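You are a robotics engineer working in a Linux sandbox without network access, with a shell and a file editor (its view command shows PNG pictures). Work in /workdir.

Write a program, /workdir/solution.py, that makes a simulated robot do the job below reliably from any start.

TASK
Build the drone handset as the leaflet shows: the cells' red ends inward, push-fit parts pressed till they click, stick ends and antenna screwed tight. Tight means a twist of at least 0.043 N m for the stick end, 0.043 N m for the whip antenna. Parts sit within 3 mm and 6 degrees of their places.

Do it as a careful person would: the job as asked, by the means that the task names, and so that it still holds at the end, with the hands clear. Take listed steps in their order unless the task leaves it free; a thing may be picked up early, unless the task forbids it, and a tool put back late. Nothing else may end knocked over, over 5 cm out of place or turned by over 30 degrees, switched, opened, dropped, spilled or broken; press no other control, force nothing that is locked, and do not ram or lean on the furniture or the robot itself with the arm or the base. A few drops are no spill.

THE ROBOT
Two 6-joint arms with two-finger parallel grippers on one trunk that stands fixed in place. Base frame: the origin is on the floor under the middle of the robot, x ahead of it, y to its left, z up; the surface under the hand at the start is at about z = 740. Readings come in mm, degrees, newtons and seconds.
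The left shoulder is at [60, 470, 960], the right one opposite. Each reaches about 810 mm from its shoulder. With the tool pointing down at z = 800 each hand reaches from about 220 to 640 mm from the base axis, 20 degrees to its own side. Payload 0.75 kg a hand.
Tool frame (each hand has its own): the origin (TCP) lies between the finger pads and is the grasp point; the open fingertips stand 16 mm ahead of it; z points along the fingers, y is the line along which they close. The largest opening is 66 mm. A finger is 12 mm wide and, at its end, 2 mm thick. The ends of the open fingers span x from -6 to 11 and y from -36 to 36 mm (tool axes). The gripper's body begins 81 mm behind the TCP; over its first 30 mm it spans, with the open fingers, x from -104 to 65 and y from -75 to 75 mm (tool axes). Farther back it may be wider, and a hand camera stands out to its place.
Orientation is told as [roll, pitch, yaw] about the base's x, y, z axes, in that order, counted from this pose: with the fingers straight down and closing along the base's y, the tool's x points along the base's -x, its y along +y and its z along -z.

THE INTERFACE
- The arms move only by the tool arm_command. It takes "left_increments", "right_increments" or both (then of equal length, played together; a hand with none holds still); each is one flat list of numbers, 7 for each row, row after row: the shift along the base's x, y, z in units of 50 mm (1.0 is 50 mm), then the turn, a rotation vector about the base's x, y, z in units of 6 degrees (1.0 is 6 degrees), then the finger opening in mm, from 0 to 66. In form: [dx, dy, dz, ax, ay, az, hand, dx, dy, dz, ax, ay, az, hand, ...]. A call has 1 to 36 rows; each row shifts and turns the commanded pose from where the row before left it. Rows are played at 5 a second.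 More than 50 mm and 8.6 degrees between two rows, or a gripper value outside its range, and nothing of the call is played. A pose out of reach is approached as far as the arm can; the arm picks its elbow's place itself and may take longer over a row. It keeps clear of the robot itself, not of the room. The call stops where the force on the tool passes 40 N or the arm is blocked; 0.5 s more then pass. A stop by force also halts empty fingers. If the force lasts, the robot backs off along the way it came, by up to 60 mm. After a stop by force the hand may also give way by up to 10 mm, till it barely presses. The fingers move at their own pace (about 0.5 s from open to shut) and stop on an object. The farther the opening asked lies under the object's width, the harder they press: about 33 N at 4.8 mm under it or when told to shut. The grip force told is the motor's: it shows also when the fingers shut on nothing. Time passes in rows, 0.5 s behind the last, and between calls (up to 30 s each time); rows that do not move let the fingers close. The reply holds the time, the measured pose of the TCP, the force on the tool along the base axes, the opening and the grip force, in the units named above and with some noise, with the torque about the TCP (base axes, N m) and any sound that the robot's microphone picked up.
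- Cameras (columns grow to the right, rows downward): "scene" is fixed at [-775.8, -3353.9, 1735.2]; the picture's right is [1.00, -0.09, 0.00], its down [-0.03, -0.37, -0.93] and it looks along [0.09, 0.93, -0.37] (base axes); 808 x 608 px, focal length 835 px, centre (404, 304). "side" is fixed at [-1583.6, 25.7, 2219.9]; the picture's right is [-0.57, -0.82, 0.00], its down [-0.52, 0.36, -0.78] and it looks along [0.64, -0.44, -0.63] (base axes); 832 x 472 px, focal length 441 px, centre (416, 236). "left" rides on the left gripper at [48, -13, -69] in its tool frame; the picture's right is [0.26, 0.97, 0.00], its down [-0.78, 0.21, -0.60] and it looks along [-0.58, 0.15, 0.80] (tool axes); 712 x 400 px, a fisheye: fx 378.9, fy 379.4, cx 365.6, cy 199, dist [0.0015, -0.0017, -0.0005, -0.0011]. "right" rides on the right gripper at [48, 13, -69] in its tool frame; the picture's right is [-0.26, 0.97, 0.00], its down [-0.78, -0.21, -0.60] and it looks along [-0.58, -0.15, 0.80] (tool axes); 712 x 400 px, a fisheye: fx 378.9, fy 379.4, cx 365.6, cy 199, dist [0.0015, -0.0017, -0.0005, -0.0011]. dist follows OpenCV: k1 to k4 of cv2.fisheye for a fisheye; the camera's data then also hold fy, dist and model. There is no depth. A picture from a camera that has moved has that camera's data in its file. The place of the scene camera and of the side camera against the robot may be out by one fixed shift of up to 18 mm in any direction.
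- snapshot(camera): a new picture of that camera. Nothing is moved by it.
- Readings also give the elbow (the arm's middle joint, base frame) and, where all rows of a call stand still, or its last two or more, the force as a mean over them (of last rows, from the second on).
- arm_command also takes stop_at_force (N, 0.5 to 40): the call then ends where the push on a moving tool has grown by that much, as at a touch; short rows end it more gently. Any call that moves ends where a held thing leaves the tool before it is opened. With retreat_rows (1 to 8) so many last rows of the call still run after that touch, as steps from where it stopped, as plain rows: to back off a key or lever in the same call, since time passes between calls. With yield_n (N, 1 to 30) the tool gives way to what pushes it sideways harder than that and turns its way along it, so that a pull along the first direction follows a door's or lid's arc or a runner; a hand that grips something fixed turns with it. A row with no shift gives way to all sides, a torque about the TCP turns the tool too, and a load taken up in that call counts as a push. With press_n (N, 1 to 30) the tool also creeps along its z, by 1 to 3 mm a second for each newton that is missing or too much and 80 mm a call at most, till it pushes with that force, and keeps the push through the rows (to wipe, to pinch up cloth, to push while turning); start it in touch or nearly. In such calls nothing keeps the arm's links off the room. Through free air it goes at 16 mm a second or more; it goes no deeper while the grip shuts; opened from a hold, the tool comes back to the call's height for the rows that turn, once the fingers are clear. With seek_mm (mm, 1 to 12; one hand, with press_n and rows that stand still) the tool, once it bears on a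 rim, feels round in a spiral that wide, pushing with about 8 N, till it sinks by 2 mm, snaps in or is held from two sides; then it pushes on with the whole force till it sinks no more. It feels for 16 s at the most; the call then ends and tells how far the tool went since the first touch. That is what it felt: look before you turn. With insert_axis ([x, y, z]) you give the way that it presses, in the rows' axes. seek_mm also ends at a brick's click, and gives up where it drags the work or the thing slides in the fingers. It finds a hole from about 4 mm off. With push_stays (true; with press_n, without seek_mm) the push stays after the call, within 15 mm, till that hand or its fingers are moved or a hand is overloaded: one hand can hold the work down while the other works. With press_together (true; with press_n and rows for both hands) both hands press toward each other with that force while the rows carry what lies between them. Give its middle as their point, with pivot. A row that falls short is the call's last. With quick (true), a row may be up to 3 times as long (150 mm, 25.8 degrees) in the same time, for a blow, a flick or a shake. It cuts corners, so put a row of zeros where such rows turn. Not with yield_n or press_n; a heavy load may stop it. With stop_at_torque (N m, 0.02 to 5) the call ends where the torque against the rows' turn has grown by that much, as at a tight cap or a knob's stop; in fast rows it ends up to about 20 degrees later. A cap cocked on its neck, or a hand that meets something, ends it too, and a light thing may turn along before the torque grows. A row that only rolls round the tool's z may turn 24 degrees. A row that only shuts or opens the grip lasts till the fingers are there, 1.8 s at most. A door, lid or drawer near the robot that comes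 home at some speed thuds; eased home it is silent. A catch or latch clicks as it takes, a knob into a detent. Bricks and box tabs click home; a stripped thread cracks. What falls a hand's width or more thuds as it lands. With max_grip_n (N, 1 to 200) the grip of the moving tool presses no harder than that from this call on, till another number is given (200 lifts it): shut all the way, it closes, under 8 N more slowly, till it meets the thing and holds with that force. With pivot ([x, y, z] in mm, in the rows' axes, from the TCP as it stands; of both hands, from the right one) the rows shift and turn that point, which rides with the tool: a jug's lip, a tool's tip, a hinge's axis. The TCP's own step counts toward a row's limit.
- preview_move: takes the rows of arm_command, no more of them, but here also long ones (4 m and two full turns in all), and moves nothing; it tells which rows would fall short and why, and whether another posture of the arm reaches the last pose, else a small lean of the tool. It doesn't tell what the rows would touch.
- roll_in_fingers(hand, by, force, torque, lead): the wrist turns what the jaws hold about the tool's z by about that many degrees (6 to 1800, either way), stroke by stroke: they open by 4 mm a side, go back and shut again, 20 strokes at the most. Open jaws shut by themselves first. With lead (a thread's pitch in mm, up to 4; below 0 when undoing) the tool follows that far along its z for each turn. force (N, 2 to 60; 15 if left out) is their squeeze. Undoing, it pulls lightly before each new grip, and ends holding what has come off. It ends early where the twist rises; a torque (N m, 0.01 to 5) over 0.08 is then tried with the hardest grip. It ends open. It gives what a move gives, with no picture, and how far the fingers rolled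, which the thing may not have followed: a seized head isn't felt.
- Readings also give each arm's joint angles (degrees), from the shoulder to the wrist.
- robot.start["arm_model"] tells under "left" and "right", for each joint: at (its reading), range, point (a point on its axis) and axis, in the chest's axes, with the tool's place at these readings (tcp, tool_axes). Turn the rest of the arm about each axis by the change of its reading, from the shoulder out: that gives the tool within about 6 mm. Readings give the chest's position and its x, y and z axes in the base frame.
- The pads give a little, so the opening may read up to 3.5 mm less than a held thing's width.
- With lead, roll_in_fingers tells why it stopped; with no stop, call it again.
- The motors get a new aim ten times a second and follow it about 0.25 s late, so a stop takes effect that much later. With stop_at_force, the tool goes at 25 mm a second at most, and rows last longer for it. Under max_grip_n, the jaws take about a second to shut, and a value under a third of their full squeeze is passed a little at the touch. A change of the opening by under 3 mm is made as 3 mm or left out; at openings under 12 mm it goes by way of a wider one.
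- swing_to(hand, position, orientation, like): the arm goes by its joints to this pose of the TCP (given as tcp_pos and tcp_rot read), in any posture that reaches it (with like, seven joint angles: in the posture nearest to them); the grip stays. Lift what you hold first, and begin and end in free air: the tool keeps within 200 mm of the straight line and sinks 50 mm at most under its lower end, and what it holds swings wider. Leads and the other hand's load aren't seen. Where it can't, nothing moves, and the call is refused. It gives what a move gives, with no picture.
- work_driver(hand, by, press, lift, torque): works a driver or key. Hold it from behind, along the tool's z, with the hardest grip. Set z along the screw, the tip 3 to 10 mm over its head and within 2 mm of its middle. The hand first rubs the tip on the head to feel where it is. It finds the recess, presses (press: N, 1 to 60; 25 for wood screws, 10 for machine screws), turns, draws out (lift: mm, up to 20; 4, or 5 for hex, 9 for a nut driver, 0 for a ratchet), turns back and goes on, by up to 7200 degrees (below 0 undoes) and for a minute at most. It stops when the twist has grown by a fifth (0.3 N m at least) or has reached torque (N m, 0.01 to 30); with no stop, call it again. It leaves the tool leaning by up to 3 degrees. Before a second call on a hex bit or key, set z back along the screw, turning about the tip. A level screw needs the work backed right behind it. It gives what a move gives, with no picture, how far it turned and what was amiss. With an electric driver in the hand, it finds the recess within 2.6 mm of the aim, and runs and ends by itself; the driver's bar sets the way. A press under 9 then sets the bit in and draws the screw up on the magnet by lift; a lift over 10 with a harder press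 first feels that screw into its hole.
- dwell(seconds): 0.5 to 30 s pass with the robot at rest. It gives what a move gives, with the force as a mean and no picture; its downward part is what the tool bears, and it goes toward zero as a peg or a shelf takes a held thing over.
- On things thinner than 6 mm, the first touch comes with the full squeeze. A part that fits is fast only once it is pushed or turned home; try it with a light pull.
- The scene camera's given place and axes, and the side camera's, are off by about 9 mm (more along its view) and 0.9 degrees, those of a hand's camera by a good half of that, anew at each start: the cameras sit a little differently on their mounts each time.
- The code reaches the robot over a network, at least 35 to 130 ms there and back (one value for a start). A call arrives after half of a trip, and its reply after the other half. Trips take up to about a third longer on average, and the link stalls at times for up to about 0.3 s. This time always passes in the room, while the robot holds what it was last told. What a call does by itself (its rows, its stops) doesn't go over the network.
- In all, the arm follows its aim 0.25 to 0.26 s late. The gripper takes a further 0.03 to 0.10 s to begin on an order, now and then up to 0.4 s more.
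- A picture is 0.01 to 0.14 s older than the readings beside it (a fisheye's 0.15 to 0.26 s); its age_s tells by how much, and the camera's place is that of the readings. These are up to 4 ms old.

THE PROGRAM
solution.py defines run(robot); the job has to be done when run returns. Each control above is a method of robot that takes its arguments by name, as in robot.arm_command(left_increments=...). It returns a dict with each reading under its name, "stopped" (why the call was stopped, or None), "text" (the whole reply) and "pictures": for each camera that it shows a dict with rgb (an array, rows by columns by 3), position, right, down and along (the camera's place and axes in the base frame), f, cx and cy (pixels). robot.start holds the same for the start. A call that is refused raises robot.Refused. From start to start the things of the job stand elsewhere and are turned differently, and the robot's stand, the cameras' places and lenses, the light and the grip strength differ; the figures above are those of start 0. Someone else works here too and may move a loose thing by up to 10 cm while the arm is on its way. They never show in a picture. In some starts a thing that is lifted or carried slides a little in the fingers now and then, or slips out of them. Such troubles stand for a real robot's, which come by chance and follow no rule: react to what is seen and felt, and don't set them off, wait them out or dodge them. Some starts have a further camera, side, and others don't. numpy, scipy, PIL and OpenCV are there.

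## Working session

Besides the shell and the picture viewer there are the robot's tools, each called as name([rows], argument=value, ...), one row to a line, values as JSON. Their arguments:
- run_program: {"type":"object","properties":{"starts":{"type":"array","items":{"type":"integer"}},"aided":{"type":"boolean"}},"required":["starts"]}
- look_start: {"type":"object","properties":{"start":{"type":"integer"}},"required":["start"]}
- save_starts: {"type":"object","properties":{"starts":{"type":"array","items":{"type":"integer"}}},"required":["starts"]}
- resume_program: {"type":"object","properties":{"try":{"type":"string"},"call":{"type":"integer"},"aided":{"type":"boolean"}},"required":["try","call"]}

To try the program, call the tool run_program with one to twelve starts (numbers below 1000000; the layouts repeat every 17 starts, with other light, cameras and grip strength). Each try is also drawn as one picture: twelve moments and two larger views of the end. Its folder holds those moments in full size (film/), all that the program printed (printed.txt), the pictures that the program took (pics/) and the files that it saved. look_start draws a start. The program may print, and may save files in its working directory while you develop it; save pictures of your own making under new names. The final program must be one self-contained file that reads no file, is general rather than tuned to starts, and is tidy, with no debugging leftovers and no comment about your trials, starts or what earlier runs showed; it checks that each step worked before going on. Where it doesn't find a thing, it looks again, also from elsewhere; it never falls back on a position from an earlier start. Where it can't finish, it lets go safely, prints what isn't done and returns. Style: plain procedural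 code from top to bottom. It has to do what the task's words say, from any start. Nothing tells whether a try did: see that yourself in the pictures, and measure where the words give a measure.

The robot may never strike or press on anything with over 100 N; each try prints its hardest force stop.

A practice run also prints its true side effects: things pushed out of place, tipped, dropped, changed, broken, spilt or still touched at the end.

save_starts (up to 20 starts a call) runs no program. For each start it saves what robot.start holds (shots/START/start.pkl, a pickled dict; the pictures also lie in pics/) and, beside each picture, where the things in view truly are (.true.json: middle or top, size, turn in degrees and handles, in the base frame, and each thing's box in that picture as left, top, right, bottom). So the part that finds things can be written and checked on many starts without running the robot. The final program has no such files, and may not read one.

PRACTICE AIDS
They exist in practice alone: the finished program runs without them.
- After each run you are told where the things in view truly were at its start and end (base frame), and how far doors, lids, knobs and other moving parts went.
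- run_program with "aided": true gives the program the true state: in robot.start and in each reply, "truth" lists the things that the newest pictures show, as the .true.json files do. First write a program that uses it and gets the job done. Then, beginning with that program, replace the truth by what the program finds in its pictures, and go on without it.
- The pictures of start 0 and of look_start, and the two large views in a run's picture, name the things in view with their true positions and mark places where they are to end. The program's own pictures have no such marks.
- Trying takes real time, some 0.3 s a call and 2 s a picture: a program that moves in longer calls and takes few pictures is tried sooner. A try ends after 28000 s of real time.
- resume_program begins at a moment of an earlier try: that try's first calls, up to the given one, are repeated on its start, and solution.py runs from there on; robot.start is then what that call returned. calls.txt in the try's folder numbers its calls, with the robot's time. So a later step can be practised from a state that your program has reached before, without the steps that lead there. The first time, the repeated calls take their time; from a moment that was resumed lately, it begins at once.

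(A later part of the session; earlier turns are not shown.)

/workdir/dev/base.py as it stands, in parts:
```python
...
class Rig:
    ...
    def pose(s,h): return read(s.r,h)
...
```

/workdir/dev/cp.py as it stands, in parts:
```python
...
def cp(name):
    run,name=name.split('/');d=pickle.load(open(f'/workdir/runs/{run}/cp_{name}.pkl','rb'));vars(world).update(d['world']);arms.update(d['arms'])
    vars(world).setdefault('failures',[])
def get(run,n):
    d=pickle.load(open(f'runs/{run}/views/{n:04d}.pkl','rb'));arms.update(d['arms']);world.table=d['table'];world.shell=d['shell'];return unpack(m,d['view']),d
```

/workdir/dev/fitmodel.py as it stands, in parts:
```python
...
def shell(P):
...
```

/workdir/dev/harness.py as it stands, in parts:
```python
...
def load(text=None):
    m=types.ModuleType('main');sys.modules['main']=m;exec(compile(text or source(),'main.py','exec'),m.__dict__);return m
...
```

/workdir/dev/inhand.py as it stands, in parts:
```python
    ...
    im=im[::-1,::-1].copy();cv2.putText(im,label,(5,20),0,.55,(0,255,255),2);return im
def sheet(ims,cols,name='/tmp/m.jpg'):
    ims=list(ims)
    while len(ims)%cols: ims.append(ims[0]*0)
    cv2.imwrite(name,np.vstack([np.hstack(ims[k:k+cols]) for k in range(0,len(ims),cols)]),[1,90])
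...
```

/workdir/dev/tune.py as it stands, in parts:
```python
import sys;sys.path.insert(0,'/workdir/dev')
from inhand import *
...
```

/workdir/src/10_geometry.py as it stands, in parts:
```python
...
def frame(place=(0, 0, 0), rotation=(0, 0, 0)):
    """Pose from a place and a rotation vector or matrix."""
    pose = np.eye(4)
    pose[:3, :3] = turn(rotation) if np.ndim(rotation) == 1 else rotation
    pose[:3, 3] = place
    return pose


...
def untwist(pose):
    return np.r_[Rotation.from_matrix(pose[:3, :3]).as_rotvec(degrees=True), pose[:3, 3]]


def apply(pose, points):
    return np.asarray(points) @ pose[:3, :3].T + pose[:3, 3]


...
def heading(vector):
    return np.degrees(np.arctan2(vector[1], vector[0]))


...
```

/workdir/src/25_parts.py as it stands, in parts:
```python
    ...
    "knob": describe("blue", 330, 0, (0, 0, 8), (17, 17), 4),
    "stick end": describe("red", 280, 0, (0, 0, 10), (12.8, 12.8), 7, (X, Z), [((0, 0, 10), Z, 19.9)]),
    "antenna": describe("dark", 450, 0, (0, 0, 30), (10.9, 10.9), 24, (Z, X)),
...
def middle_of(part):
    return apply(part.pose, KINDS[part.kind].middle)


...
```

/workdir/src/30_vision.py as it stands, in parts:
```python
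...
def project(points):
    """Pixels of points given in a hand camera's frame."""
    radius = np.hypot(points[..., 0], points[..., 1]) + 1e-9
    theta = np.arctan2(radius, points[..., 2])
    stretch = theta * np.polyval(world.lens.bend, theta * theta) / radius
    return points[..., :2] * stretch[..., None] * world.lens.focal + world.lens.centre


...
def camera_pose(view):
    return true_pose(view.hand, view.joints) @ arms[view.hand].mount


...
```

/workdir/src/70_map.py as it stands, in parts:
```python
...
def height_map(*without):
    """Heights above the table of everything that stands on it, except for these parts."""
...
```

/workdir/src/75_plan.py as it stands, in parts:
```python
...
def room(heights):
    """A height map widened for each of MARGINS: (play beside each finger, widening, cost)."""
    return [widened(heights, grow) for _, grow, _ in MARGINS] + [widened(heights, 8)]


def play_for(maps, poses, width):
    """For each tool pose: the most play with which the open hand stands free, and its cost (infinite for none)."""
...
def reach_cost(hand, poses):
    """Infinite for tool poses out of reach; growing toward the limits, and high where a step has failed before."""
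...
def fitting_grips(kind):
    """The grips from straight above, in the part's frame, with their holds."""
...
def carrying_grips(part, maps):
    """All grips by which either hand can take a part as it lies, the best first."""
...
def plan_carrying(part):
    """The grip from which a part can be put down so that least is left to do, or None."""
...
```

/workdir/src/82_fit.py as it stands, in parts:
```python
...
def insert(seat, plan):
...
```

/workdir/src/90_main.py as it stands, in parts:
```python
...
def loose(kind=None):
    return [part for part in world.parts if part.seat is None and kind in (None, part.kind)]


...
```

```bash
cd /workdir; W=200 ./tr 042 | grep -E "# (state|SKIP|TROUB|END|pressed [12])|heard|stopped" | cut -c1-190
```

```text
[172] # TROUBLE the cell is not where it was
[292] # state entered True 0.8 0 [-0.2 1.3 0.9 1.1 0.4 2.7] [] []
[295] # state swayed 3 4 2 0 [ 0.5 0.2 0.9 2.2 2.9 -0.3] [] []
[298] # state swayed 3 4 2 0 [ 0.7 0.2 0.3 3.4 4.7 -0.6] [] []
[330] # state entered True -0.8 0 [-0.4 -0.4 -0.9 0.5 0.7 3.9] [] []
[333] # state swayed 3 4 2 0 [-0. 0.2 -0.8 2.3 2.7 -0.1] [] []
[336] # state swayed 3 4 2 0 [ 0.3 0.3 -1.2 3.5 5.1 -0.2] [] []
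[367] # state entered True 1.2 0 [-0.2 0.7 1.6 1.4 -0.8 4.5] [] []
[370] # state swayed 3 4 2 0 [ 0.2 0.5 0.8 1.6 1.8 -0.3] ([441.0,146.0,775.0],[759.0,791.0],0,-90.0) []
[373] # state swayed 3 4 2 0 [ 0.5 0.4 0.8 3.4 4. -0.6] ([443.0,145.0,775.0],[759.0,791.0],0,-90.0) []
[404] # state entered True -1.2 0 [-0.5 -0.4 -1. -0.9 0.9 3. ] ([444.0,147.0,778.0],[760.0,796.0],1,-91.0) []
[407] # state swayed 3 4 2 0 [ 0. 0.4 -0.5 1.3 1.9 -0.4] ([444.0,144.0,775.0],[759.0,791.0],0,-90.0) []
[410] # state swayed 3 4 2 0 [ 0.4 0.5 -0.8 3.1 4.5 -0.6] ([447.0,142.0,775.0],[759.0,791.0],0,-91.0) []
[443] # state entered True 0.8 0 [ 0.1 -0.8 0.5 -0.9 -1.4 3.2] ([445.0,144.0,778.0],[760.0,796.0],1,-90.0) []
[446] # state swayed 3 2.5 2 0 [ 0. 0.5 0.4 -0.4 -0.1 -0.3] ([447.0,143.0,775.0],[759.0,790.0],0,-90.0) []
[449] # state swayed 3 2.5 2 0 [ 0. 0.6 0.7 0.2 0.8 -0.4] ([448.0,142.0,775.0],[759.0,790.0],0,-90.0) []
[481] # state entered True -0.8 0 [-0.3 -0.2 -1. 0.3 0.3 2.3] ([448.0,142.0,777.0],[762.0,793.0],0,-90.0) ([448.0,142.0,763.0],-90.0)
[484] # state swayed 3 2.5 2 0 [-0.3 -0.3 -1.2 1.6 2.9 -0.5] ([450.0,141.0,775.0],[759.0,791.0],0,-91.0) ([450.0,141.0,763.0],-91.0)
[487] # state swayed 3 2.5 2 0 [-0.4 -0.4 -1.4 2.3 4.4 -0.8] ([452.0,140.0,775.0],[759.0,790.0],0,-91.0) ([452.0,140.0,763.0],-90.0)
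[519] # state entered True 1.2 0 [ 0.3 0.2 0.9 0.5 -0.2 5.1] ([451.0,139.0,780.0],[763.0,798.0],1,-89.0) ([451.0,140.0,763.0],-91.0)
[522] # state swayed 6 4 2 0 [0.4 0.4 0. 2.3 2.3 0.7] ([453.0,138.0,778.0],[759.0,797.0],2,-90.0) ([452.0,140.0,763.0],-91.0)
[525] # state swayed 6 4 2 0 [-0.7 1.7 -0.6 3.4 3.6 2.2] ([455.0,136.0,777.0],[758.0,796.0],2,-91.0) ([455.0,138.0,763.0],-91.0)
[554] # state entered True -1.2 0 [-0.3 -0.6 -1.3 0.1 -0.5 4.9] ([454.0,138.0,780.0],[764.0,796.0],0,-92.0) ([455.0,138.0,763.0],-91.0)
[557] # state swayed 6 4 2 0 [-0.3 -0.4 -0.8 1.8 2.5 -0.5] ([457.0,136.0,775.0],[759.0,791.0],0,-92.0) ([457.0,136.0,763.0],-91.0)
[560] # state swayed 6 4 2 0 [-0.2 -0.4 -1.7 3. 4.9 -0.5] ([460.0,135.0,775.0],[759.0,790.0],0,-93.0) ([460.0,135.0,763.0],-92.0)
[582] l 14 [480.3,123.4,845.8] [1.9,-4.7,-92.8] F [5.0,-3.6,-0.2] g 0.0 23.6 t 982.6 stopped in row 12 (left hand): the held thing left the tool; the commanded pose is now the measured one s
```

```bash
cd /workdir && for s in 0 1 2 3 4 5; do echo "== $s"; grep -E "left the tool|# SEAT|thud|# hand " runs/040_start$s/trace.txt | awk '/SEAT/{s=$4" "$5;next} /# hand /{n++; h=$0; sub(/.*# hand /,"",h);next} {print $1,s,"pick#"n,$3,$4,substr($0,index($0,"] [")-22,24), substr($0,index($0," t "),60)}' | cut -c1-170; done; echo; echo slides; for s in 0 1 2 3 4 5; do grep -E "# (work|hand) " runs/040_start$s/trace.txt | python3 -c "
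import sys,re,numpy as np
for l in sys.stdin:
    v=np.array(re.findall(r'\[([^\]]*)\]',l)[1].split(),float)
    if '# work' in l and (abs(v[3:]).max()>1.8 or abs(v[:3]).max()>4): print($s,re.sub(' +',' ',l.strip())[:110])
"; done
```

```text
== 0
[334] 6 speaker pick#10 l 7 7  [316.2, 26.3, 795.7]   t 567.7 stopped in row 7 (left hand): the held thing left t
[1753] 18 antenna pick#43 l 2   [488.2, 153.0, 826.6]   t 2769.6 stopped in row 1 (left hand): the held thing left 
== 1
[1434] 18 antenna pick#46 l 2   [504.1, 250.4, 825.3]   t 2384.6 stopped in row 2 (left hand): the held thing left 
== 2
[520] 10 switch pick#18 r 3  [475.5, -186.7, 755.7]   t 931.4 stopped in row 3 (right hand): the held thing left 
== 3
[1086] 16 stick pick#36 l 2   [443.9, 195.6, 810.5]   t 1952.1 stopped in row 2 (left hand): the held thing left 
[1260] 17 stick pick#38 l 2   [451.9, 287.0, 809.7]   t 2210.1 stopped in row 2 (left hand): the held thing left 
[1268] 17 stick pick#38 l 2   [444.9, 280.4, 809.4]   t 2221.8 stopped in row 2 (left hand): the held thing left 
== 4
[1608] 18 antenna pick#45 l 2   [494.8, 214.3, 822.6]   t 2549.0 stopped in row 2 (left hand): the held thing left 
== 5
[325] 5 cell pick#10 l 10   [395.5, 296.7, 812.9]   t 557.2 stopped in row 10 (left hand): the held thing left 

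slides
0 [1665] # work antenna 0.67 [-0.1 -1.2 -0.2 2. -0.2 -3.2] TRUE 483 147 794 -109 2
1 [586] # work gimbal 0.75 [-0.2 0.1 -0.2 0.1 -0. 5.6] TRUE 444 192 796 0 1
```

```bash
cd /workdir && echo S0; W=210 ./tr 040_start0 324 375 | cut -c1-200; echo S5;  W=210 ./tr 040_start5 318 340 | cut -c1-200; echo S2; W=210 ./tr 040_start2 513 526 | cut -c1-200
```

```text
S0
[324] r 2 [319.0,20.0,757.9] [0.5,-13.8,62.0] F [-1.72,-2.85,0.55] g 37.4 0.0 t 547.5 
[325] r 4 [315.6,13.0,788.3] [0.4,-14.0,62.1] F [6.2,11.3,-4.7] g 37.4 0.1 t 548.9 
[326] r 16 [293.4,-448.0,970.6] [1.3,0.7,2.1] F [7.2,1.7,1.4] g 37.4 0.1 t 553.4 
[327] l 18 [317.0,25.7,806.5] [-3.0,0.3,-54.1] F [-5.63,9.28,1.83] g 65.6 0.2 t 557.7 
[328] # close speaker 0.67 0.64 [-0.1 -0.1 0. -1. 0.8 0.9] TRUE 315 25 740 155 0
[329] l 5 [317.3,26.6,778.1] [-2.9,0.3,-53.7] F [0.96,-0.58,2.92] g 39.6 0.1 t 559.8 
[330] l 6 [317.7,25.8,765.9] [-2.8,0.1,-53.6] F [-5.4,8.9,2.5] g 39.6 0.0 t 561.5 
[331] l 2 [315.9,29.2,761.7] [-2.8,0.4,-53.6] F [0.8,-1.7,-1.3] g 39.6 0.1 t 562.7 
[332] l 2 [316.5,27.1,764.5] [-2.7,0.3,-53.5] F [-5.2,8.8,2.9] g 39.6 0.0 t 563.7 
[333] l 3 [316.3,26.6,764.6] [-2.8,0.5,-53.5] F [-5.18,10.29,2.56] g 24.2 33.0 t 565.0 
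[333] # gripped [-0. -0.1 -0.1 0.6 -0.8 -1.1] 24.2 26
[334] l 7 [316.2,26.3,795.7] [-2.8,0.4,-53.6] F [2.21,-3.37,-5.17] g 0.0 25.7 t 567.7 stopped in row 7 (left hand): the held thing left the tool; the commanded pose is now the measured one stopped in 
[335] swin l 0 {'position': [319.74834367828515,20.41880134965056,810.5261413422043],'orientation': [-2.9753578773514087,-1.4914836651023236,-53.598329514037204],'like': [58.9,43.2,0.0,75.1,3.3,61.9,3
[335] # TROUBLE the speaker could not be lifted
[336] l 6 [232.3,56.6,882.2] [-3.4,8.7,-30.8] F [5.52,-9.41,-2.16] g 66.0 0.0 t 570.4 
[338] l 8 [282.4,79.8,894.5] [-6.5,15.9,-71.8] F [-6.23,9.28,-0.09] g 66.0 0.1 t 572.9 
[340] l 7 [329.0,113.8,879.2] [-3.0,4.5,-110.2] F [6.3,-9.86,-2.02] g 66.0 0.0 t 575.1 
[342] l 16 [291.9,445.4,970.6] [-3.0,0.9,4.6] F [5.3,-0.5,1.7] g 66.0 0.0 t 580.2 
[343] r 10 [309.1,-351.7,923.7] [7.7,20.6,60.4] F [-6.65,-3.76,-1.26] g 66.0 0.1 t 582.9 
[345] r 6 [316.6,-237.5,924.8] [7.8,20.7,69.6] F [-6.16,-6.53,-0.98] g 66.0 0.0 t 584.8 
[347] r 6 [319.9,-120.3,926.0] [7.7,20.5,76.2] F [-7.26,-9.82,-1.3] g 66.0 0.1 t 586.8 
[349] r 6 [318.6,-33.5,923.4] [6.3,16.8,79.5] F [-7.93,-14.01,-2.14] g 66.0 0.1 t 588.7 
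[351] r 6 [444.2,-61.6,907.1] [2.1,5.1,71.4] F [-10.25,-11.35,-1.33] g 66.0 0.0 t 590.7 
[353] r 5 [451.6,-139.4,917.7] [4.8,12.8,68.2] F [15.09,13.6,0.55] g 66.0 0.1 t 592.4 
[355] r 6 [454.1,-242.9,922.4] [6.2,16.4,62.5] F [12.73,8.15,0.19] g 66.0 0.0 t 594.4 
[357] r 6 [447.1,-356.1,923.2] [6.0,16.4,54.7] F [11.35,4.08,-0.41] g 66.0 0.0 t 596.3 
[359] r 6 [544.5,-393.3,930.0] [1.3,1.2,50.5] F [-12.31,-1.71,-1.46] g 66.0 0.0 t 598.2 
[361] r 6 [553.1,-282.6,929.8] [1.4,1.4,57.2] F [-14.83,-5.83,-2.53] g 66.0 0.2 t 600.2 
[363] r 5 [552.2,-181.3,919.7] [0.1,-2.4,62.5] F [-17.19,-9.44,-3.29] g 66.0 0.2 t 601.9 
[365] r 5 [544.4,-105.6,898.6] [-2.2,-9.9,66.2] F [-16.72,-12.06,-1.99] g 66.0 0.1 t 603.7 
[367] r 13 [292.6,-447.0,970.9] [0.9,0.9,2.5] F [6.3,0.7,2.9] g 66.0 0.1 t 607.1 
[368] l 6 [305.5,545.1,915.7] [-7.1,20.8,26.7] F [-5.87,-2.93,-0.94] g 66.0 0.0 t 609.0 
[370] l 6 [294.4,419.8,919.2] [-7.1,21.1,10.9] F [7.34,0.96,-0.75] g 66.0 0.2 t 610.9 
[372] l 6 [288.1,296.0,917.4] [-6.9,21.9,-4.4] F [-5.89,3.42,-0.64] g 66.0 0.1 t 612.8 
[374] l 6 [288.7,175.7,919.1] [-6.8,22.1,-14.3] F [-5.92,5.81,-0.98] g 66.0 0.1 t 614.8 
S5
[318] l 2 [413.5,72.5,772.7] [2.0,3.6,-91.1] F [-7.7,9.4,1.5] g 32.0 0.1 t 546.9 
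[319] l 2 [412.3,73.7,771.8] [1.8,3.8,-91.4] F [6.2,-7.9,-2.6] g 32.0 0.1 t 547.9 
[320] l 5 [412.7,73.2,760.5] [2.3,3.0,-91.6] F [0.7,-1.8,2.3] g 32.0 0.0 t 549.5 
[321] l 2 [413.5,73.6,758.8] [2.3,2.9,-91.6] F [-0.8,-0.4,4.0] g 32.0 0.1 t 550.5 
[322] l 3 [412.6,74.5,758.5] [1.9,3.2,-91.7] F [-6.35,6.04,3.73] g 16.8 33.2 t 551.9 
[322] # gripped [ 0.1 0. 0.4 0.2 -0.5 -0.3] 16.8 17.6
[323] l 7 [413.5,73.7,789.2] [2.2,3.1,-91.5] F [1.75,-2.34,-5.42] g 16.8 33.4 t 553.9 
[324] # hand cell 0.7 [-0. 0.7 -0.7 0.6 -0. -0.6] TRUE 411 75 768 -90 31
[324] CHECKPOINT held5
[325] l 10 [395.5,296.7,812.9] [0.4,2.9,-93.3] F [5.81,-3.84,-3.11] g 0.0 25.9 t 557.2 stopped in row 10 (left hand): the held thing left the tool; the commanded pose is now the measured one stopped i
[326] swin l 0 {'position': [400.2981016878253,294.0628841084787,820.9742993098719],'orientation': [1.6652893975711123,2.2964688500593313,-93.24263852003932],'like': [28.8,21.0,0.0,112.5,-3.8,47.5,-61
[326] # TROUBLE the arm was stopped on its way
[327] l 13 [317.3,284.0,883.0] [1.9,5.1,-3.8] F [6.81,-3.34,-2.11] g 66.0 0.1 t 561.2 
[329] l 7 [347.0,327.7,895.2] [-0.6,17.8,-43.7] F [-6.46,2.75,0.01] g 66.0 0.0 t 563.4 
[331] l 8 [364.3,376.8,884.7] [-0.5,9.4,-84.1] F [6.64,-4.36,-1.83] g 66.0 0.0 t 565.8 
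[333] l 13 [294.0,454.7,969.1] [4.0,0.7,-1.9] F [3.1,0.0,1.3] g 66.0 0.1 t 569.8 
[334] r 10 [309.2,-353.7,904.5] [5.0,20.8,60.6] F [-6.61,-4.18,-0.99] g 66.0 0.2 t 572.5 
[336] r 6 [316.7,-237.8,906.6] [4.8,20.7,69.5] F [-5.68,-6.57,-0.69] g 66.0 0.0 t 574.4 
[338] r 6 [318.4,-118.9,909.2] [4.5,20.4,75.5] F [-6.58,-10.02,-0.7] g 66.0 0.0 t 576.4 
[340] r 6 [316.0,-31.8,906.1] [3.3,16.3,78.1] F [-8.13,-15.65,-1.74] g 66.0 0.2 t 578.3 
S2
[513] l 9 [291.6,447.9,970.1] [-0.9,-0.2,2.2] F [5.6,-1.7,1.2] g 66.0 0.1 t 920.6 
[514] r 15 [472.2,-160.4,794.4] [0.1,29.3,95.7] F [-8.47,-8.17,1.87] g 66.0 0.1 t 924.3 
[515] # close switch 0.61 0.61 [-0.9 -0.1 0. -0.3 0.1 0.2] TRUE 534 242 746 -1 1
[516] r 6 [475.8,-176.4,769.3] [0.2,29.5,94.7] F [0.81,1.21,2.73] g 45.0 0.1 t 926.7 
[517] r 2 [475.2,-178.1,766.0] [0.5,29.8,94.8] F [-7.3,-6.4,3.1] g 45.0 0.2 t 927.7 
[518] r 4 [477.8,-182.1,759.3] [0.1,29.2,94.5] F [2.4,2.4,1.4] g 45.0 0.1 t 929.0 
[519] r 2 [476.0,-184.7,755.4] [0.3,29.6,94.6] F [7.6,9.2,1.6] g 45.0 0.4 t 930.0 
[520] r 3 [475.5,-186.7,755.7] [0.5,29.7,94.5] F [2.66,4.17,1.04] g 13.3 33.5 t 931.4 stopped in row 3 (right hand): the held thing left the tool; the commanded pose is now the measured one stopped in
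[521] swin r 0 {'position': [481.43309654916027,-181.16321089642432,771.1936533183296],'orientation': [-1.351933152831335,28.390162030377574,93.6007722679484],'like': [43.0,60.0,0.0,55.5,-22.6,84.9,-4
[521] # gripped [-0.3 -0.1 0.1 1.9 0.7 0.9] 13.3 31.04
[522] r 6 [475.2,-186.7,785.4] [0.5,29.5,94.7] F [11.15,10.64,-5.27] g 13.3 33.3 t 933.9 
[523] # hand switch 0.2 [-0. 0. 0. -0. -0. 0.] TRUE 475 -189 770 -81 89
[524] r 23 [338.1,108.8,777.9] [2.8,-60.4,92.8] F [-5.27,-6.85,5.15] g 13.3 33.5 t 939.6 
[525] r 3 [339.2,110.5,771.7] [2.4,-60.9,93.1] F [-6.5,-9.6,9.3] g 13.3 32.9 t 940.8 
[526] r 4 {'press_n': 3,'insert_axis': [0.0,0.0,-1.0]} [339.5,111.0,771.8] [2.3,-61.0,93.1] F [-5.89,-9.05,8.44] g 13.3 33.4 t 942.1 
[526] # pressed 3 -inf -0.1
```

```bash
cd /workdir && cat > dev/show.py <<'E'
# show RUN cols scale n... : raw views, with truth of a kind printed (K=kind)
import sys,os;sys.path.insert(0,'/workdir/dev')
from harness import *
m=load();run,cols,sc=sys.argv[1],int(sys.argv[2]),float(sys.argv[3]);ims=[]
for n in sys.argv[4:]:
    r=run
    if ':' in n: r,n=n.split(':')
    d=pickle.load(open(glob.glob(f'/workdir/runs/{r}*/views/{int(n):04d}.pkl')[0],'rb'))
    im=(255*np.clip(d['view']['image'][::-1,::-1,::-1]/160,0,1)**.8).astype(np.uint8);im=cv2.resize(im,None,fx=sc,fy=sc,interpolation=cv2.INTER_CUBIC)
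    cv2.putText(im,str(n),(5,20),0,.7,(0,255,255),2);ims.append(im)
    if os.environ.get('K'): print(n,[(t['centre'],t['yaw'],t['tilt']) for t in d['truth'] if os.environ['K'] in t['name'] and 'centre' in t])
while len(ims)%cols: ims.append(ims[0]*0)
cv2.imwrite('/tmp/m.jpg',np.vstack([np.hstack(ims[k:k+cols]) for k in range(0,len(ims),cols)]),[1,90])
E
K=speaker python3 dev/show.py 040_start0 2 0.95 337 339;  K=cell python3 dev/show.py 040_start5 2 0.95 328 330 040_start0:337 040_start0:339; W=210 ./tr 042 576 583 | cut -c1-150
```

```text
337 [([351.0, 43.0, 745.0], 89.0, 180)]
339 [([351.0, 43.0, 745.0], 89.0, 180)]
328 [([415.0, 280.0, 766.0], -105.0, 18), ([394.0, 194.0, 760.0], 89.0, 1)]
330 [([415.0, 280.0, 766.0], -105.0, 18), ([394.0, 194.0, 760.0], 89.0, 1)]
337 [([376.0, 96.0, 760.0], 91.0, 0), ([374.0, 202.0, 760.0], -89.0, 11)]
339 [([376.0, 96.0, 760.0], 91.0, 0), ([374.0, 202.0, 760.0], -89.0, 11)]
[576] l 2 [577.5,322.4,788.4] [-2.7,-3.4,-17.9] F [-6.8,2.8,2.7] g 38.1 0.0 t 973.0 
[577] l 4 [579.2,322.4,778.2] [-2.6,-3.7,-17.8] F [1.4,0.2,3.4] g 38.1 0.1 t 974.4 
[578] l 2 [578.9,322.8,777.4] [-2.6,-3.6,-17.9] F [3.0,-2.1,2.2] g 38.1 0.1 t 975.4 
[579] l 3 [578.5,322.7,776.8] [-2.6,-3.6,-17.9] F [7.56,-2.85,3.84] g 25.2 29.9 t 976.7 
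[579] # gripped [-0. -0.1 0.1 -0.8 -0. -0. ] 25.2 24
[580] l 7 [578.1,322.2,805.2] [-2.7,-3.4,-18.1] F [-1.37,0.11,-5.84] g 25.2 29.9 t 978.7 
[581] # hand front shell 0.73 [ 0.4 0. -0.1 -0. -0. 1.5] TRUE 569 302 767 -18 0
[582] l 14 [480.3,123.4,845.8] [1.9,-4.7,-92.8] F [5.0,-3.6,-0.2] g 0.0 23.6 t 982.6 stopped in row 12 (left hand): the held thing left the tool; the 
[583] swin l 0 {'position': [484.56954633524174,120.0013863967883,862.0936404102847],'orientation': [3.4977848231958464,-5.84112673525654,-92.94678763
```

View /tmp/m.jpg

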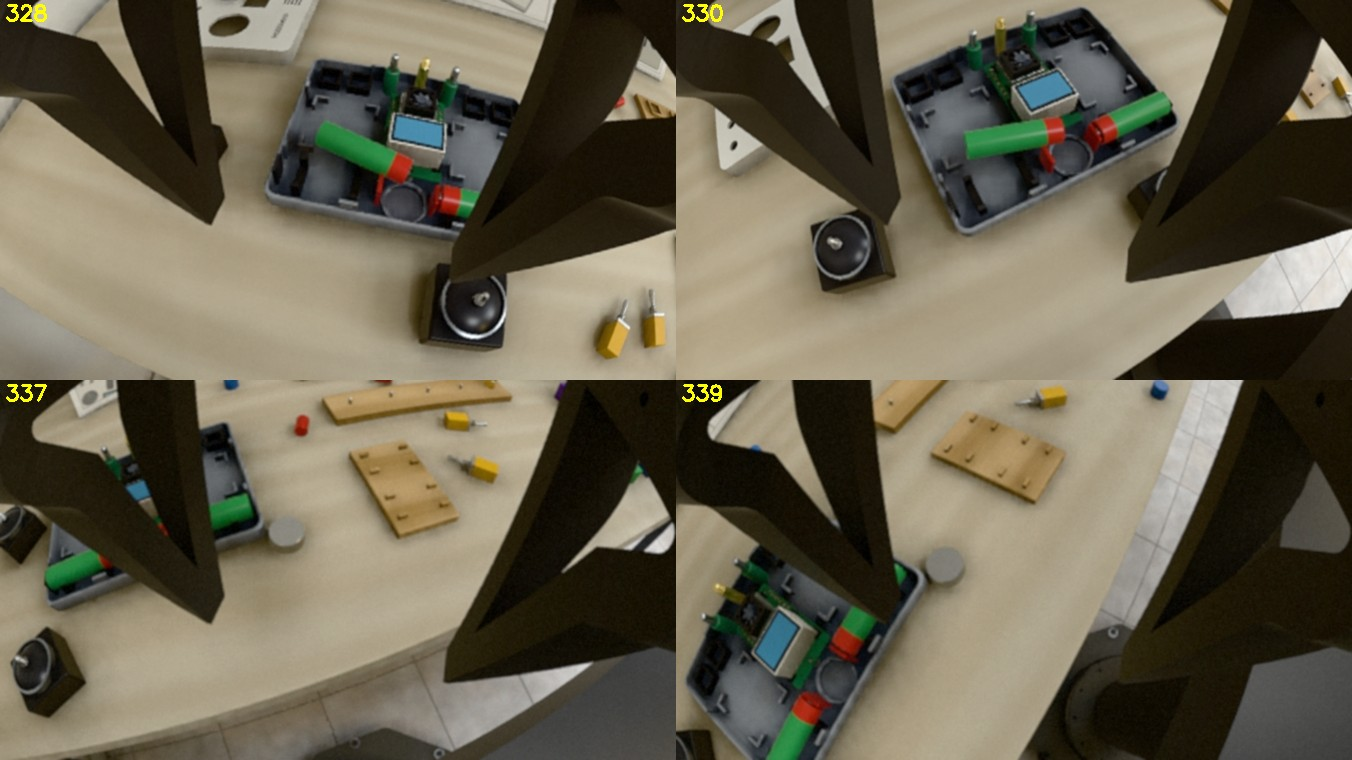

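```bash
cd /workdir && cat dev/cp.py; cat > /tmp/a.py <<'E'
import sys;sys.path.insert(0,'/workdir/dev')
from cp import *
for s in (0,1,2,3,4):
    cp(f'040_start{s}/done13');w=m.world
    print(s,'shell',m.untwist(w.shell),'table',round(w.table,1))
    for k in (14,15,16,17,18):
        seat=m.SEATS[k];maps=m.room(m.height_map());grip,hold=m.fitting_grips(seat.kind)[0]
        goals=np.array([seat.pose@m.frame(rotation=y*m.Z) for y in range(0,360,15)])
        poses=w.shell@goals@grip
        print('  ',k,m.play_for(maps,poses,hold.width-4.5)[0][:12],np.isfinite(m.reach_cost('left',poses)).sum())
E
python3 /tmp/a.py; for s in 1 2 4; do echo == $s; awk '/# SEAT 16/{p=1} /# SEAT 18/{p=0} p' runs/040_start$s/trace.txt | grep -E "# (close|gripped|hand |placed|TROUB|SKIP|SEAT)" | sed -E 's/ +/ /g; s/\[ /[/g; s/stick end //' | cut -c1-100; done | head -90
```

```text
import sys;sys.path.insert(0,'/workdir/dev')
from harness import *
m=load();globals().update({k:v for k,v in vars(m).items() if not k.startswith('__')})
def cp(name):
    run,name=name.split('/');d=pickle.load(open(f'/workdir/runs/{run}/cp_{name}.pkl','rb'));vars(world).update(d['world']);arms.update(d['arms'])
    vars(world).setdefault('failures',[])
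def get(run,n):
    d=pickle.load(open(f'runs/{run}/views/{n:04d}.pkl','rb'));arms.update(d['arms']);world.table=d['table'];world.shell=d['shell'];return unpack(m,d['view']),d
0 shell [  0.39   2.12 -88.74 422.89 147.75 744.55] table 740.0
   14 [0. 0. 0. 0. 0. 0. 0. 0. 0. 0. 0. 0.] 21
   15 [0. 0. 0. 0. 0. 0. 0. 0. 0. 0. 0. 0.] 22
   16 [7. 7. 7. 7. 7. 7. 7. 7. 7. 7. 7. 7.] 22
   17 [7. 7. 7. 7. 7. 7. 7. 7. 7. 7. 7. 7.] 22
   18 [7. 7. 7. 7. 7. 7. 7. 7. 7. 7. 7. 7.] 22
1 shell [ -2.44   1.21 -90.35 440.44 246.19 744.92] table 740.0
   14 [0. 0. 0. 0. 0. 0. 0. 0. 0. 0. 0. 0.] 22
   15 [0. 0. 0. 0. 0. 0. 0. 0. 0. 0. 0. 0.] 22
   16 [7. 7. 7. 7. 7. 7. 7. 7. 7. 7. 7. 7.] 22
   17 [7. 7. 7. 7. 7. 7. 7. 7. 7. 7. 7. 7.] 22
   18 [7. 7. 7. 7. 7. 7. 7. 7. 7. 7. 7. 7.] 22
2 shell [ -1.88  -0.35 -89.98 480.84 314.23 744.46] table 740.0
   14 [0. 0. 0. 0. 0. 0. 0. 0. 0. 0. 0. 0.] 22
   15 [0. 0. 0. 0. 0. 0. 0. 0. 0. 0. 0. 0.] 21
   16 [7. 7. 7. 7. 7. 7. 7. 7. 7. 7. 7. 7.] 22
   17 [7. 7. 7. 7. 7. 7. 7. 7. 7. 7. 7. 7.] 22
   18 [7. 7. 7. 7. 7. 7. 7. 7. 7. 7. 7. 7.] 22
3 shell [  0.18   0.27 -90.4  437.76 245.99 741.86] table 739.2
   14 [4.5 4.5 4.5 7.  7.  7.  7.  7.  7.  7.  3.  4.5] 22
   15 [4.5 4.5 4.5 7.  7.  7.  7.  7.  7.  7.  4.5 4.5] 22
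   16 [7. 7. 7. 7. 7. 7. 7. 7. 7. 7. 7. 7.] 22
   17 [7. 7. 7. 7. 7. 7. 7. 7. 7. 7. 7. 7.] 22
   18 [7. 7. 7. 7. 7. 7. 7. 7. 7. 7. 7. 7.] 21
4 shell [ -2.12  -0.92 -88.7  438.86 216.91 742.99] table 738.9
   14 [0. 0. 0. 0. 0. 0. 0. 0. 0. 0. 0. 0.] 21
   15 [0. 0. 0. 0. 0. 0. 0. 0. 0. 0. 0. 0.] 22
   16 [7. 7. 7. 7. 7. 7. 7. 7. 7. 7. 7. 7.] 22
   17 [7. 7. 7. 7. 7. 7. 7. 7. 7. 7. 7. 7.] 22
   18 [7. 7. 7. 7. 7. 7. 7. 7. 7. 7. 7. 7.] 22
== 1
[831] # SEAT 16 real 2245
[834] # close 0.71 0.59 [1. -0.1 -0. 0.3 -0.3 -0.2] TRUE 470 -329 739 -44 90
[838] # gripped [-0.1 -0.2 0. -0.6 1. 0.4] 11.8 12.8
[840] # hand 0.78 [0. -0.1 0.1 -0.4 -0.1 -0.2] TRUE 468 -329 769 -45 90
[845] # placed [0.1 -0.3 -0.5 -0.7 2.1 -0.7]
[850] # close 0.79 0.77 [-1.6 -0.2 0. 0.1 -0.3 2.1] TRUE 397 -37 739 -105 90
[853] # close 0.75 0.49 [-2.6 0.2 -0. 0.4 -1.7 0.6] TRUE 397 -37 739 -105 90
[857] # gripped [0.1 0.2 -0.3 -5. -0.8 0.9] 0.0 29.83
[858] # TROUBLE the fingers did not close on the stick end
[868] # close 0.59 0.47 [2.3 -0.2 -0. 0. -1.6 -2.2] TRUE 395 -79 737 43 90
[871] # close 0.47 0.47 [-2.3 -0. -0. 0. -1.2 -0.9] TRUE 395 -79 737 43 90
[873] # close 0.56 0.5 [2.4 -0.2 -0. -0. -0.7 -1.1] TRUE 395 -79 737 43 90
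[873] # TROUBLE the was not seen twice in the same place
[881] # close 0.53 0.4 [2.2 -0.1 0. 0.4 -0.5 -0.6] TRUE 395 -79 737 43 90
[885] # gripped [0.1 0.4 -0.4 -0.1 -1.1 1. ] 11.7 17.0
[887] # hand 0.68 [-0. 0.2 -0.3 -0.6 -0.1 -0.2] TRUE 393 -80 767 33 92
[892] # placed [0.5 0.3 0.1 -1.4 2.5 -1.1]
[897] # close 0.58 0.52 [-0.1 -0. 0. -0.4 0.4 0.1] TRUE 319 75 740 -149 0
[900] # gripped [0.2 -0.1 0.1 -0. -1.8 0.3] 11.8 12.8
[902] # hand 0.5 [0. -0.1 -0. -0.8 0.2 -0.1] TRUE 318 74 770 -148 0
[1087] # SEAT 17 real 3044
[1090] # close 0.73 0.46 [1.7 -0.1 -0. -0.1 -2.5 0.5] TRUE 730 -230 737 10 90
[1097] # gripped [0.1 0.1 -0.1 -0.8 -0.8 0.2] 19.3 19.9
[1099] # hand 0.73 [-0. 0. 0.2 -0.2 -0.1 -0. ] TRUE 729 -233 765 11 89
[1104] # placed [0.2 0.3 -0.4 -0.8 1. -0.1]
[1109] # close 0.8 0.56 [0. 0.3 0. 0.6 0.8 1. ] TRUE 318 -104 737 175 90
[1113] # gripped [-0.1 0.2 0.1 -0.8 -0.2 -0. ] 11.8 12.8
[1115] # hand 0.9 [-0.1 0.1 -0.5 -1.6 -0.1 -0.2] TRUE 317 -104 766 175 90
[1119] # placed [-0. 0.1 0.2 0. -0.8 1.4]
[1123] # close 0.61 0.59 [0.3 -0.1 -0. -0.8 -0.1 -0. ] TRUE 317 72 740 53 0
[1127] # gripped [-0.1 0. 0.1 0.1 -1.3 0.3] 11.5 12.8
[1129] # hand 0.57 [0. 0. 0. 0.1 0.1 -0. ] TRUE 316 71 770 54 0
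== 2
[811] # SEAT 16 real 2312
[813] # close 0.63 0.63 [-1.3 0.1 -0. 0.4 0.2 0.9] TRUE 403 128 737 148 90
[815] # close 0.63 0.58 [1.2 0. -0. 0.2 0.6 1.8] TRUE 403 128 737 148 90
[820] # gripped [-0.2 -0. 0.3 -0.3 -2.4 1.4] 11.5 12.8
[822] # hand 0.77 [0. -0.2 0.6 -1.6 0.1 -0.3] TRUE 400 129 769 148 89
[826] # placed [-0.1 0.2 -0.1 0.4 0.2 0.7]
[830] # close 0.74 0.74 [-0.6 0. 0. 0. -0.6 -2.8] TRUE 399 120 738 -87 87
[834] # gripped [0.4 0.2 -0.4 0.2 -0.9 -0.5] 11.5 12.8
[836] # hand 0.72 [-0. 0.5 -0.2 -1.1 -0. -0.2] TRUE 399 119 768 -87 88
[841] # placed [0.6 -0.7 -0.2 3.3 1.4 0.6]
[845] # close 0.56 0.48 [0. -0. 0. -0.7 -0.4 0.1] TRUE 381 166 740 -131 0
[848] # gripped [0. -0.1 0.1 -0.7 -0.1 -0.4] 11.8 12.8
[850] # hand 0.68 [0.1 -0. -0. -0.9 0.1 -0. ] TRUE 381 165 771 -130 0
[1047] # SEAT 17 real 2986
[1383] # SKIPPED the could not be fitted
== 4
[1204] # SEAT 16 real 3005
[1207] # close 0.76 0.72 [1. -0.1 0. 0.8 -0. 0.3] TRUE 348 -201 737 75 90
[1210] # close 0.61 0.47 [-3.6 0.1 -0. 0.2 0.1 0.4] TRUE 348 -201 737 75 90
[1214] # gripped [0. 0.2 0. 0.3 -0.4 1.1] 21.4 29.83
[1216] # hand 0.28 [0. -0. -0. 0. 0. 0.] TRUE 348 -202 768 74 89
[1221] # placed [0.4 0.2 -0.1 -0.5 0.1 -0.7]
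[1226] # close 0.61 0.58 [-0.1 0.1 0. 2.8 -0.1 -0.1] TRUE 317 71 740 36 0
[1229] # gripped [-0.1 -0.1 -0.2 -0.8 0. 0.2] 12.0 12.8
[1231] # hand 0.67 [0.2 0.1 -0. -0.9 0.4 -0.1] TRUE 318 70 771 36 0
[1429] # SEAT 17 real 3442
[1432] # close 0.44 0.26 [4.7 -0. -0. -0.6 -0.4 -1.9] TRUE 604 -30 737 -166 90
[1432] # TROUBLE the is not where it was
[1442] # close 0.43 0.27 [3.4 -0.1 -0. -0.5 -0.8 -2.9] TRUE 604 -30 737 -166 90
[1442] # TROUBLE the is not where it was
[1452] # close 0.42 0.29 [3.8 -0.1 -0. -0.3 -0.5 -2. ] TRUE 604 -30 737 -166 90
[1452] # TROUBLE the is not where it was
[1462] # close 0.45 0.27 [3.6 -0. -0. -0.4 -0.4 -2.7] TRUE 604 -30 737 -166 90
[1462] # TROUBLE the is not where it was
[1472] # close 0.6 0.35 [-1.3 0. 0. 0. -0.1 0.2] TRUE 604 -30 737 -166 90
[1476] # gripped [-0.2 0.2 0.1 -0.2 -0.1 1. ] 19.3 24.35
[1478] # hand 0.76 [0.1 0. -0.4 -0.2 0.1 -0.3] TRUE 602 -32 766 -150 90
[1483] # placed [-0.3 0.6 -0.1 0.2 2.5 1.3]
[1488] # close 0.71 0.66 [1.8 0.2 -0. 1.2 1.2 -1.8] TRUE 319 -41 737 -31 90
[1492] # gripped [-0.2 0. 0.1 -0. 0.9 -0. ] 11.8 12.8
[1494] # hand 0.84 [-0.1 0.4 -0.4 -1.4 -0.1 -4.1] TRUE 321 -40 770 -32 90
[1498] # placed [-0.6 0.7 -0.4 -2.6 -1.1 3.2]
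[1500] # SKIPPED the could not be fitted
```

```bash
cd /workdir && C=600x420 ./mont 040_start1 4 0.58 850 853 868 871 040_start4:1210 040_start4:1216 040_start4:1432 040_start4:1472 040_start2:813 040_start2:815 040_start0:$(ls runs/040_start0/dbg | grep close | awk -F_ '$1>600 && $1<780{print $1}' | tr '\n' ' ' | cut -d' ' -f1) 040_start3:$(grep "TROUBLE the stick end is not" runs/040_start3/trace.txt | head -1 | tr -d '[]' | cut -d' ' -f1); grep -h "# parts" runs/040_start*/trace.txt; grep -h "TROUBLE the switch is not" -B1 runs/040_start*/trace.txt | cut -c1-120
```

```text
[103] # parts [('antenna', 0.74, np.False_)] missing []
[93] # parts [('cell', 0.76, np.False_), ('antenna', 0.71, np.False_)] missing ['fan']
[93] # parts [('antenna', 0.71, np.False_), ('switch', 0.52, np.False_)] missing []
[103] # parts [('antenna', 0.73, np.False_), ('radio module', 0.48, np.True_)] missing []
[103] # parts [('antenna', 0.7, np.False_), ('radio module', 0.48, np.True_)] missing []
[103] # parts [('antenna', 0.72, np.False_)] missing []
[795] # close switch 0.36 0.18 [ 0.2  0.3  2.9 -2.  -0.1 -0.1] TRUE 317 75 740 -79 0
[795] # TROUBLE the switch is not where it was
--
[467] # close switch 0.08 0.0 [-7.9  0.   0.  -0.   7.4  5.4] TRUE 413 17 740 -99 90
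[467] # TROUBLE the switch is not where it was
--
[956] # close switch 0.17 0.0 [-8.   0.1  0.1  0.  -1.1  4.3] TRUE 397 -84 740 -90 59
[956] # TROUBLE the switch is not where it was
```

View /tmp/m.jpg

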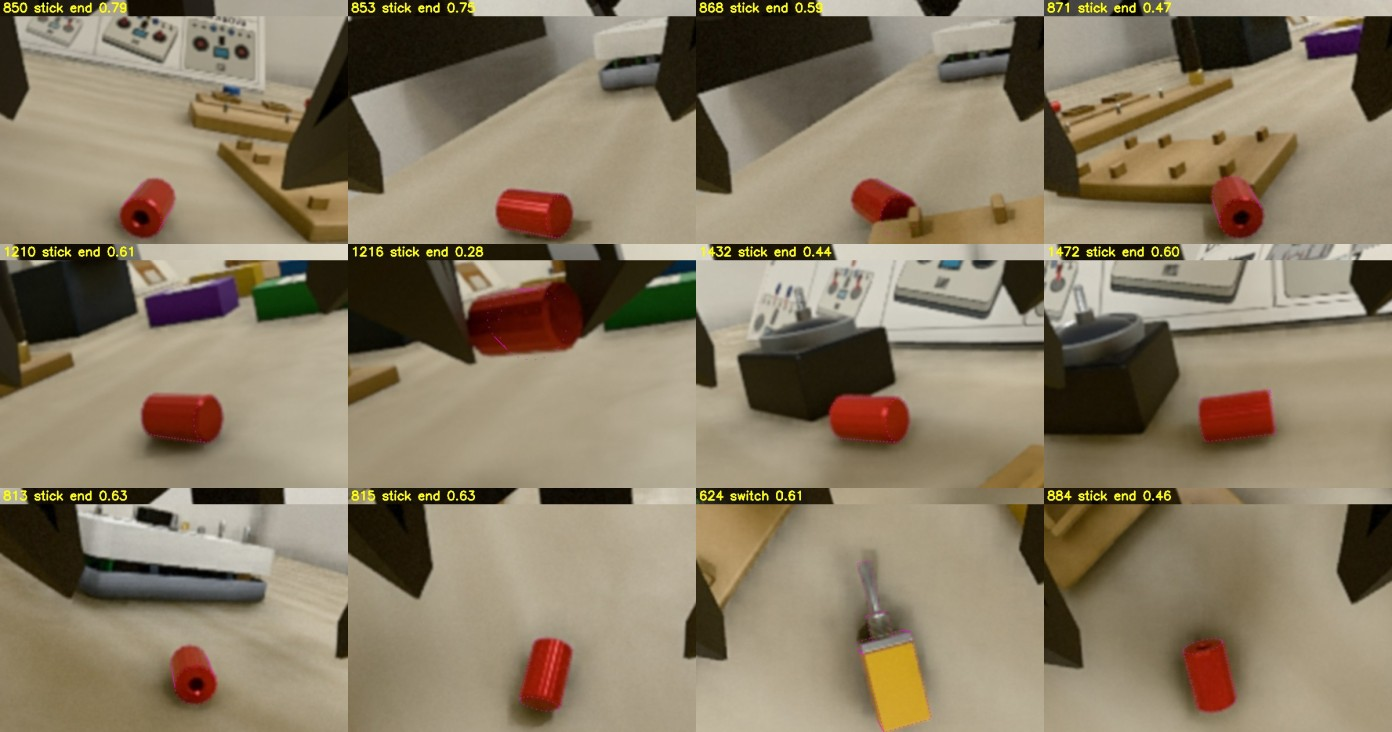

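```bash
cd /workdir && W=130 ./tr 040_start1 852 857; echo; W=130 ./tr 040_start2 1047 1053; cat > /tmp/a.py <<'E'
import sys;sys.path.insert(0,'/workdir/dev')
from cp import *
cp('040_start2/done16');print([(p.kind,middle_of(p).round(),p.flat,p.pose[2,2].round(2)) for p in loose()])
for p in loose('stick end'): print(plan_carrying(p), len(carrying_grips(p,room(height_map(p)))))
cp('040_start4/done11');print([(p.kind,middle_of(p).round(),p.flat,p.pose[2,2].round(2)) for p in loose()])
for p in loose('gimbal'): print(plan_carrying(p), len(carrying_grips(p,room(height_map(p)))),len(carrying_grips(p,room(height_map(p)*0))),heading(p.pose[:,0]))
E
python3 /tmp/a.py; grep -c . runs/040_start4/trace.txt;  W=130 ./tr 040_start4 600 680 | grep "#" | tail -5
```

```text
[852] r 20 [424.6,-70.8,795.1] [3.0,-50.3,114.0] F [-8.26,-5.63,3.63] g 66.0 0.0 t 1485.3 
[853] # close stick end 0.75 0.49 [-2.6 0.2 -0. 0.4 -1.7 0.6] TRUE 397 -37 739 -105 90
[854] r 6 [413.7,-51.7,774.7] [3.0,-50.3,111.7] F [1.52,0.28,2.51] g 43.9 0.1 t 1487.6 
[855] r 6 [411.1,-44.5,764.7] [3.3,-50.6,110.7] F [-5.5,-3.9,4.1] g 43.9 0.1 t 1489.4 
[856] r 2 [408.1,-41.9,764.7] [3.6,-50.5,110.7] F [-4.8,-4.3,0.4] g 43.9 0.1 t 1490.4 
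[857] r 3 [407.0,-39.4,766.8] [3.4,-50.5,111.1] F [-4.3,-3.22,0.49] g 0.0 24.3 t 1492.2 
[857] # gripped [ 0.1 0.2 -0.3 -5. -0.8 0.9] 0.0 29.83

[1047] # handset 5 0.58 1189.61 [ 0.4 -0.2 -0.2 0.1 0.6 0. ]
[1047] # done stick end 0.12 [ 1.1 -0.6 0. -0.2 -0.1 -0.7] TRUE 485 261 784 -114 0
[1047] CHECKPOINT done16
[1047] # SEAT 17 stick end real 2986
[1048] l 10 [292.7,448.6,970.6] [-0.9,0.2,2.0] F [6.4,-1.2,1.3] g 66.0 0.0 t 1746.9 
[1049] r 10 [312.8,-350.2,916.8] [4.9,20.0,56.1] F [-6.3,-3.3,-0.94] g 66.0 0.0 t 1749.5 
[1051] r 6 [318.7,-235.1,918.3] [5.3,19.8,65.6] F [-5.44,-5.4,-0.3] g 66.0 0.1 t 1751.4 
[1053] r 6 [323.4,-118.2,918.8] [5.1,19.7,71.8] F [-6.22,-9.42,-0.94] g 66.0 0.0 t 1753.3 
[('knob', array([410., 504., 748.]), True, np.float64(1.0)), ('knob', array([ 414., -293.,  748.]), np.True_, np.float64(1.0)), ('antenna', array([ 544., -284.,  783.]), np.False_, np.float64(1.0)), ('stick end', array([ 579., -229.,  746.]), np.True_, np.float64(-0.0))]
None 0
[('front shell', array([547., 408., 765.]), np.True_, np.float64(1.0)), ('knob', array([ 510., -347.,  747.]), np.True_, np.float64(1.0)), ('knob', array([ 662., -138.,  747.]), np.True_, np.float64(1.0)), ('stick end', array([ 348., -201.,  745.]), np.True_, np.float64(0.0)), ('stick end', array([604., -30., 745.]), np.True_, np.float64(0.0)), ('antenna', array([ 488., -285.,  782.]), np.False_, np.float64(1.0)), ('gimbal', array([623.,  26., 755.]), np.True_, np.float64(1.0))]
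None 0 0 6.4975824964009234
1931
[645] # pressed 6 -inf 0.0
[646] # home 0 [-0. 0.4 0.2 0.4 0.2 -0.3]
[650] # handset 5 0.42 2432.01 [-0.1 -0.2 0.1 -0.5 0. -0.7]
[650] # done gimbal 0.69 [-0. 0.6 0.2 0.3 -0. -1. ] TRUE 444 162 746 2 0
[650] # SEAT 12 gimbal real 1957
```

```bash
cd /workdir && cat > /tmp/a.py <<'E'
import sys;sys.path.insert(0,'/workdir/dev')
from cp import *
cp('040_start2/done16');p=loose('stick end')[0];h=height_map();c=(middle_of(p)[:2]-MAP_ORIGIN).astype(int)
print(heading(p.pose[:,2]))
w=h[c[0]-100:c[0]+100,c[1]-100:c[1]+100][::-1,::-1]
im=cv2.resize(cv2.applyColorMap(np.clip(w*5,0,255).astype(np.uint8),cv2.COLORMAP_JET),None,fx=2,fy=2,interpolation=0)
ims=[im]
for n in (1058,1064):
    v,d=get('040_start2',n);u=project(apply(inv(camera_pose(v)),middle_of(p)));print(u)
    I=(255*np.clip(v.image[...,::-1],0,1)**.8).astype(np.uint8);ims.append(cv2.resize(cv2.getRectSubPix(I,(160,160),tuple(u))[::-1,::-1],(400,400),interpolation=2))
cv2.imwrite('/tmp/m.jpg',np.hstack(ims))
E
python3 /tmp/a.py
```

```text
-106.4094138937314
[64.36 11.  ]
[389.06 330.84]
```

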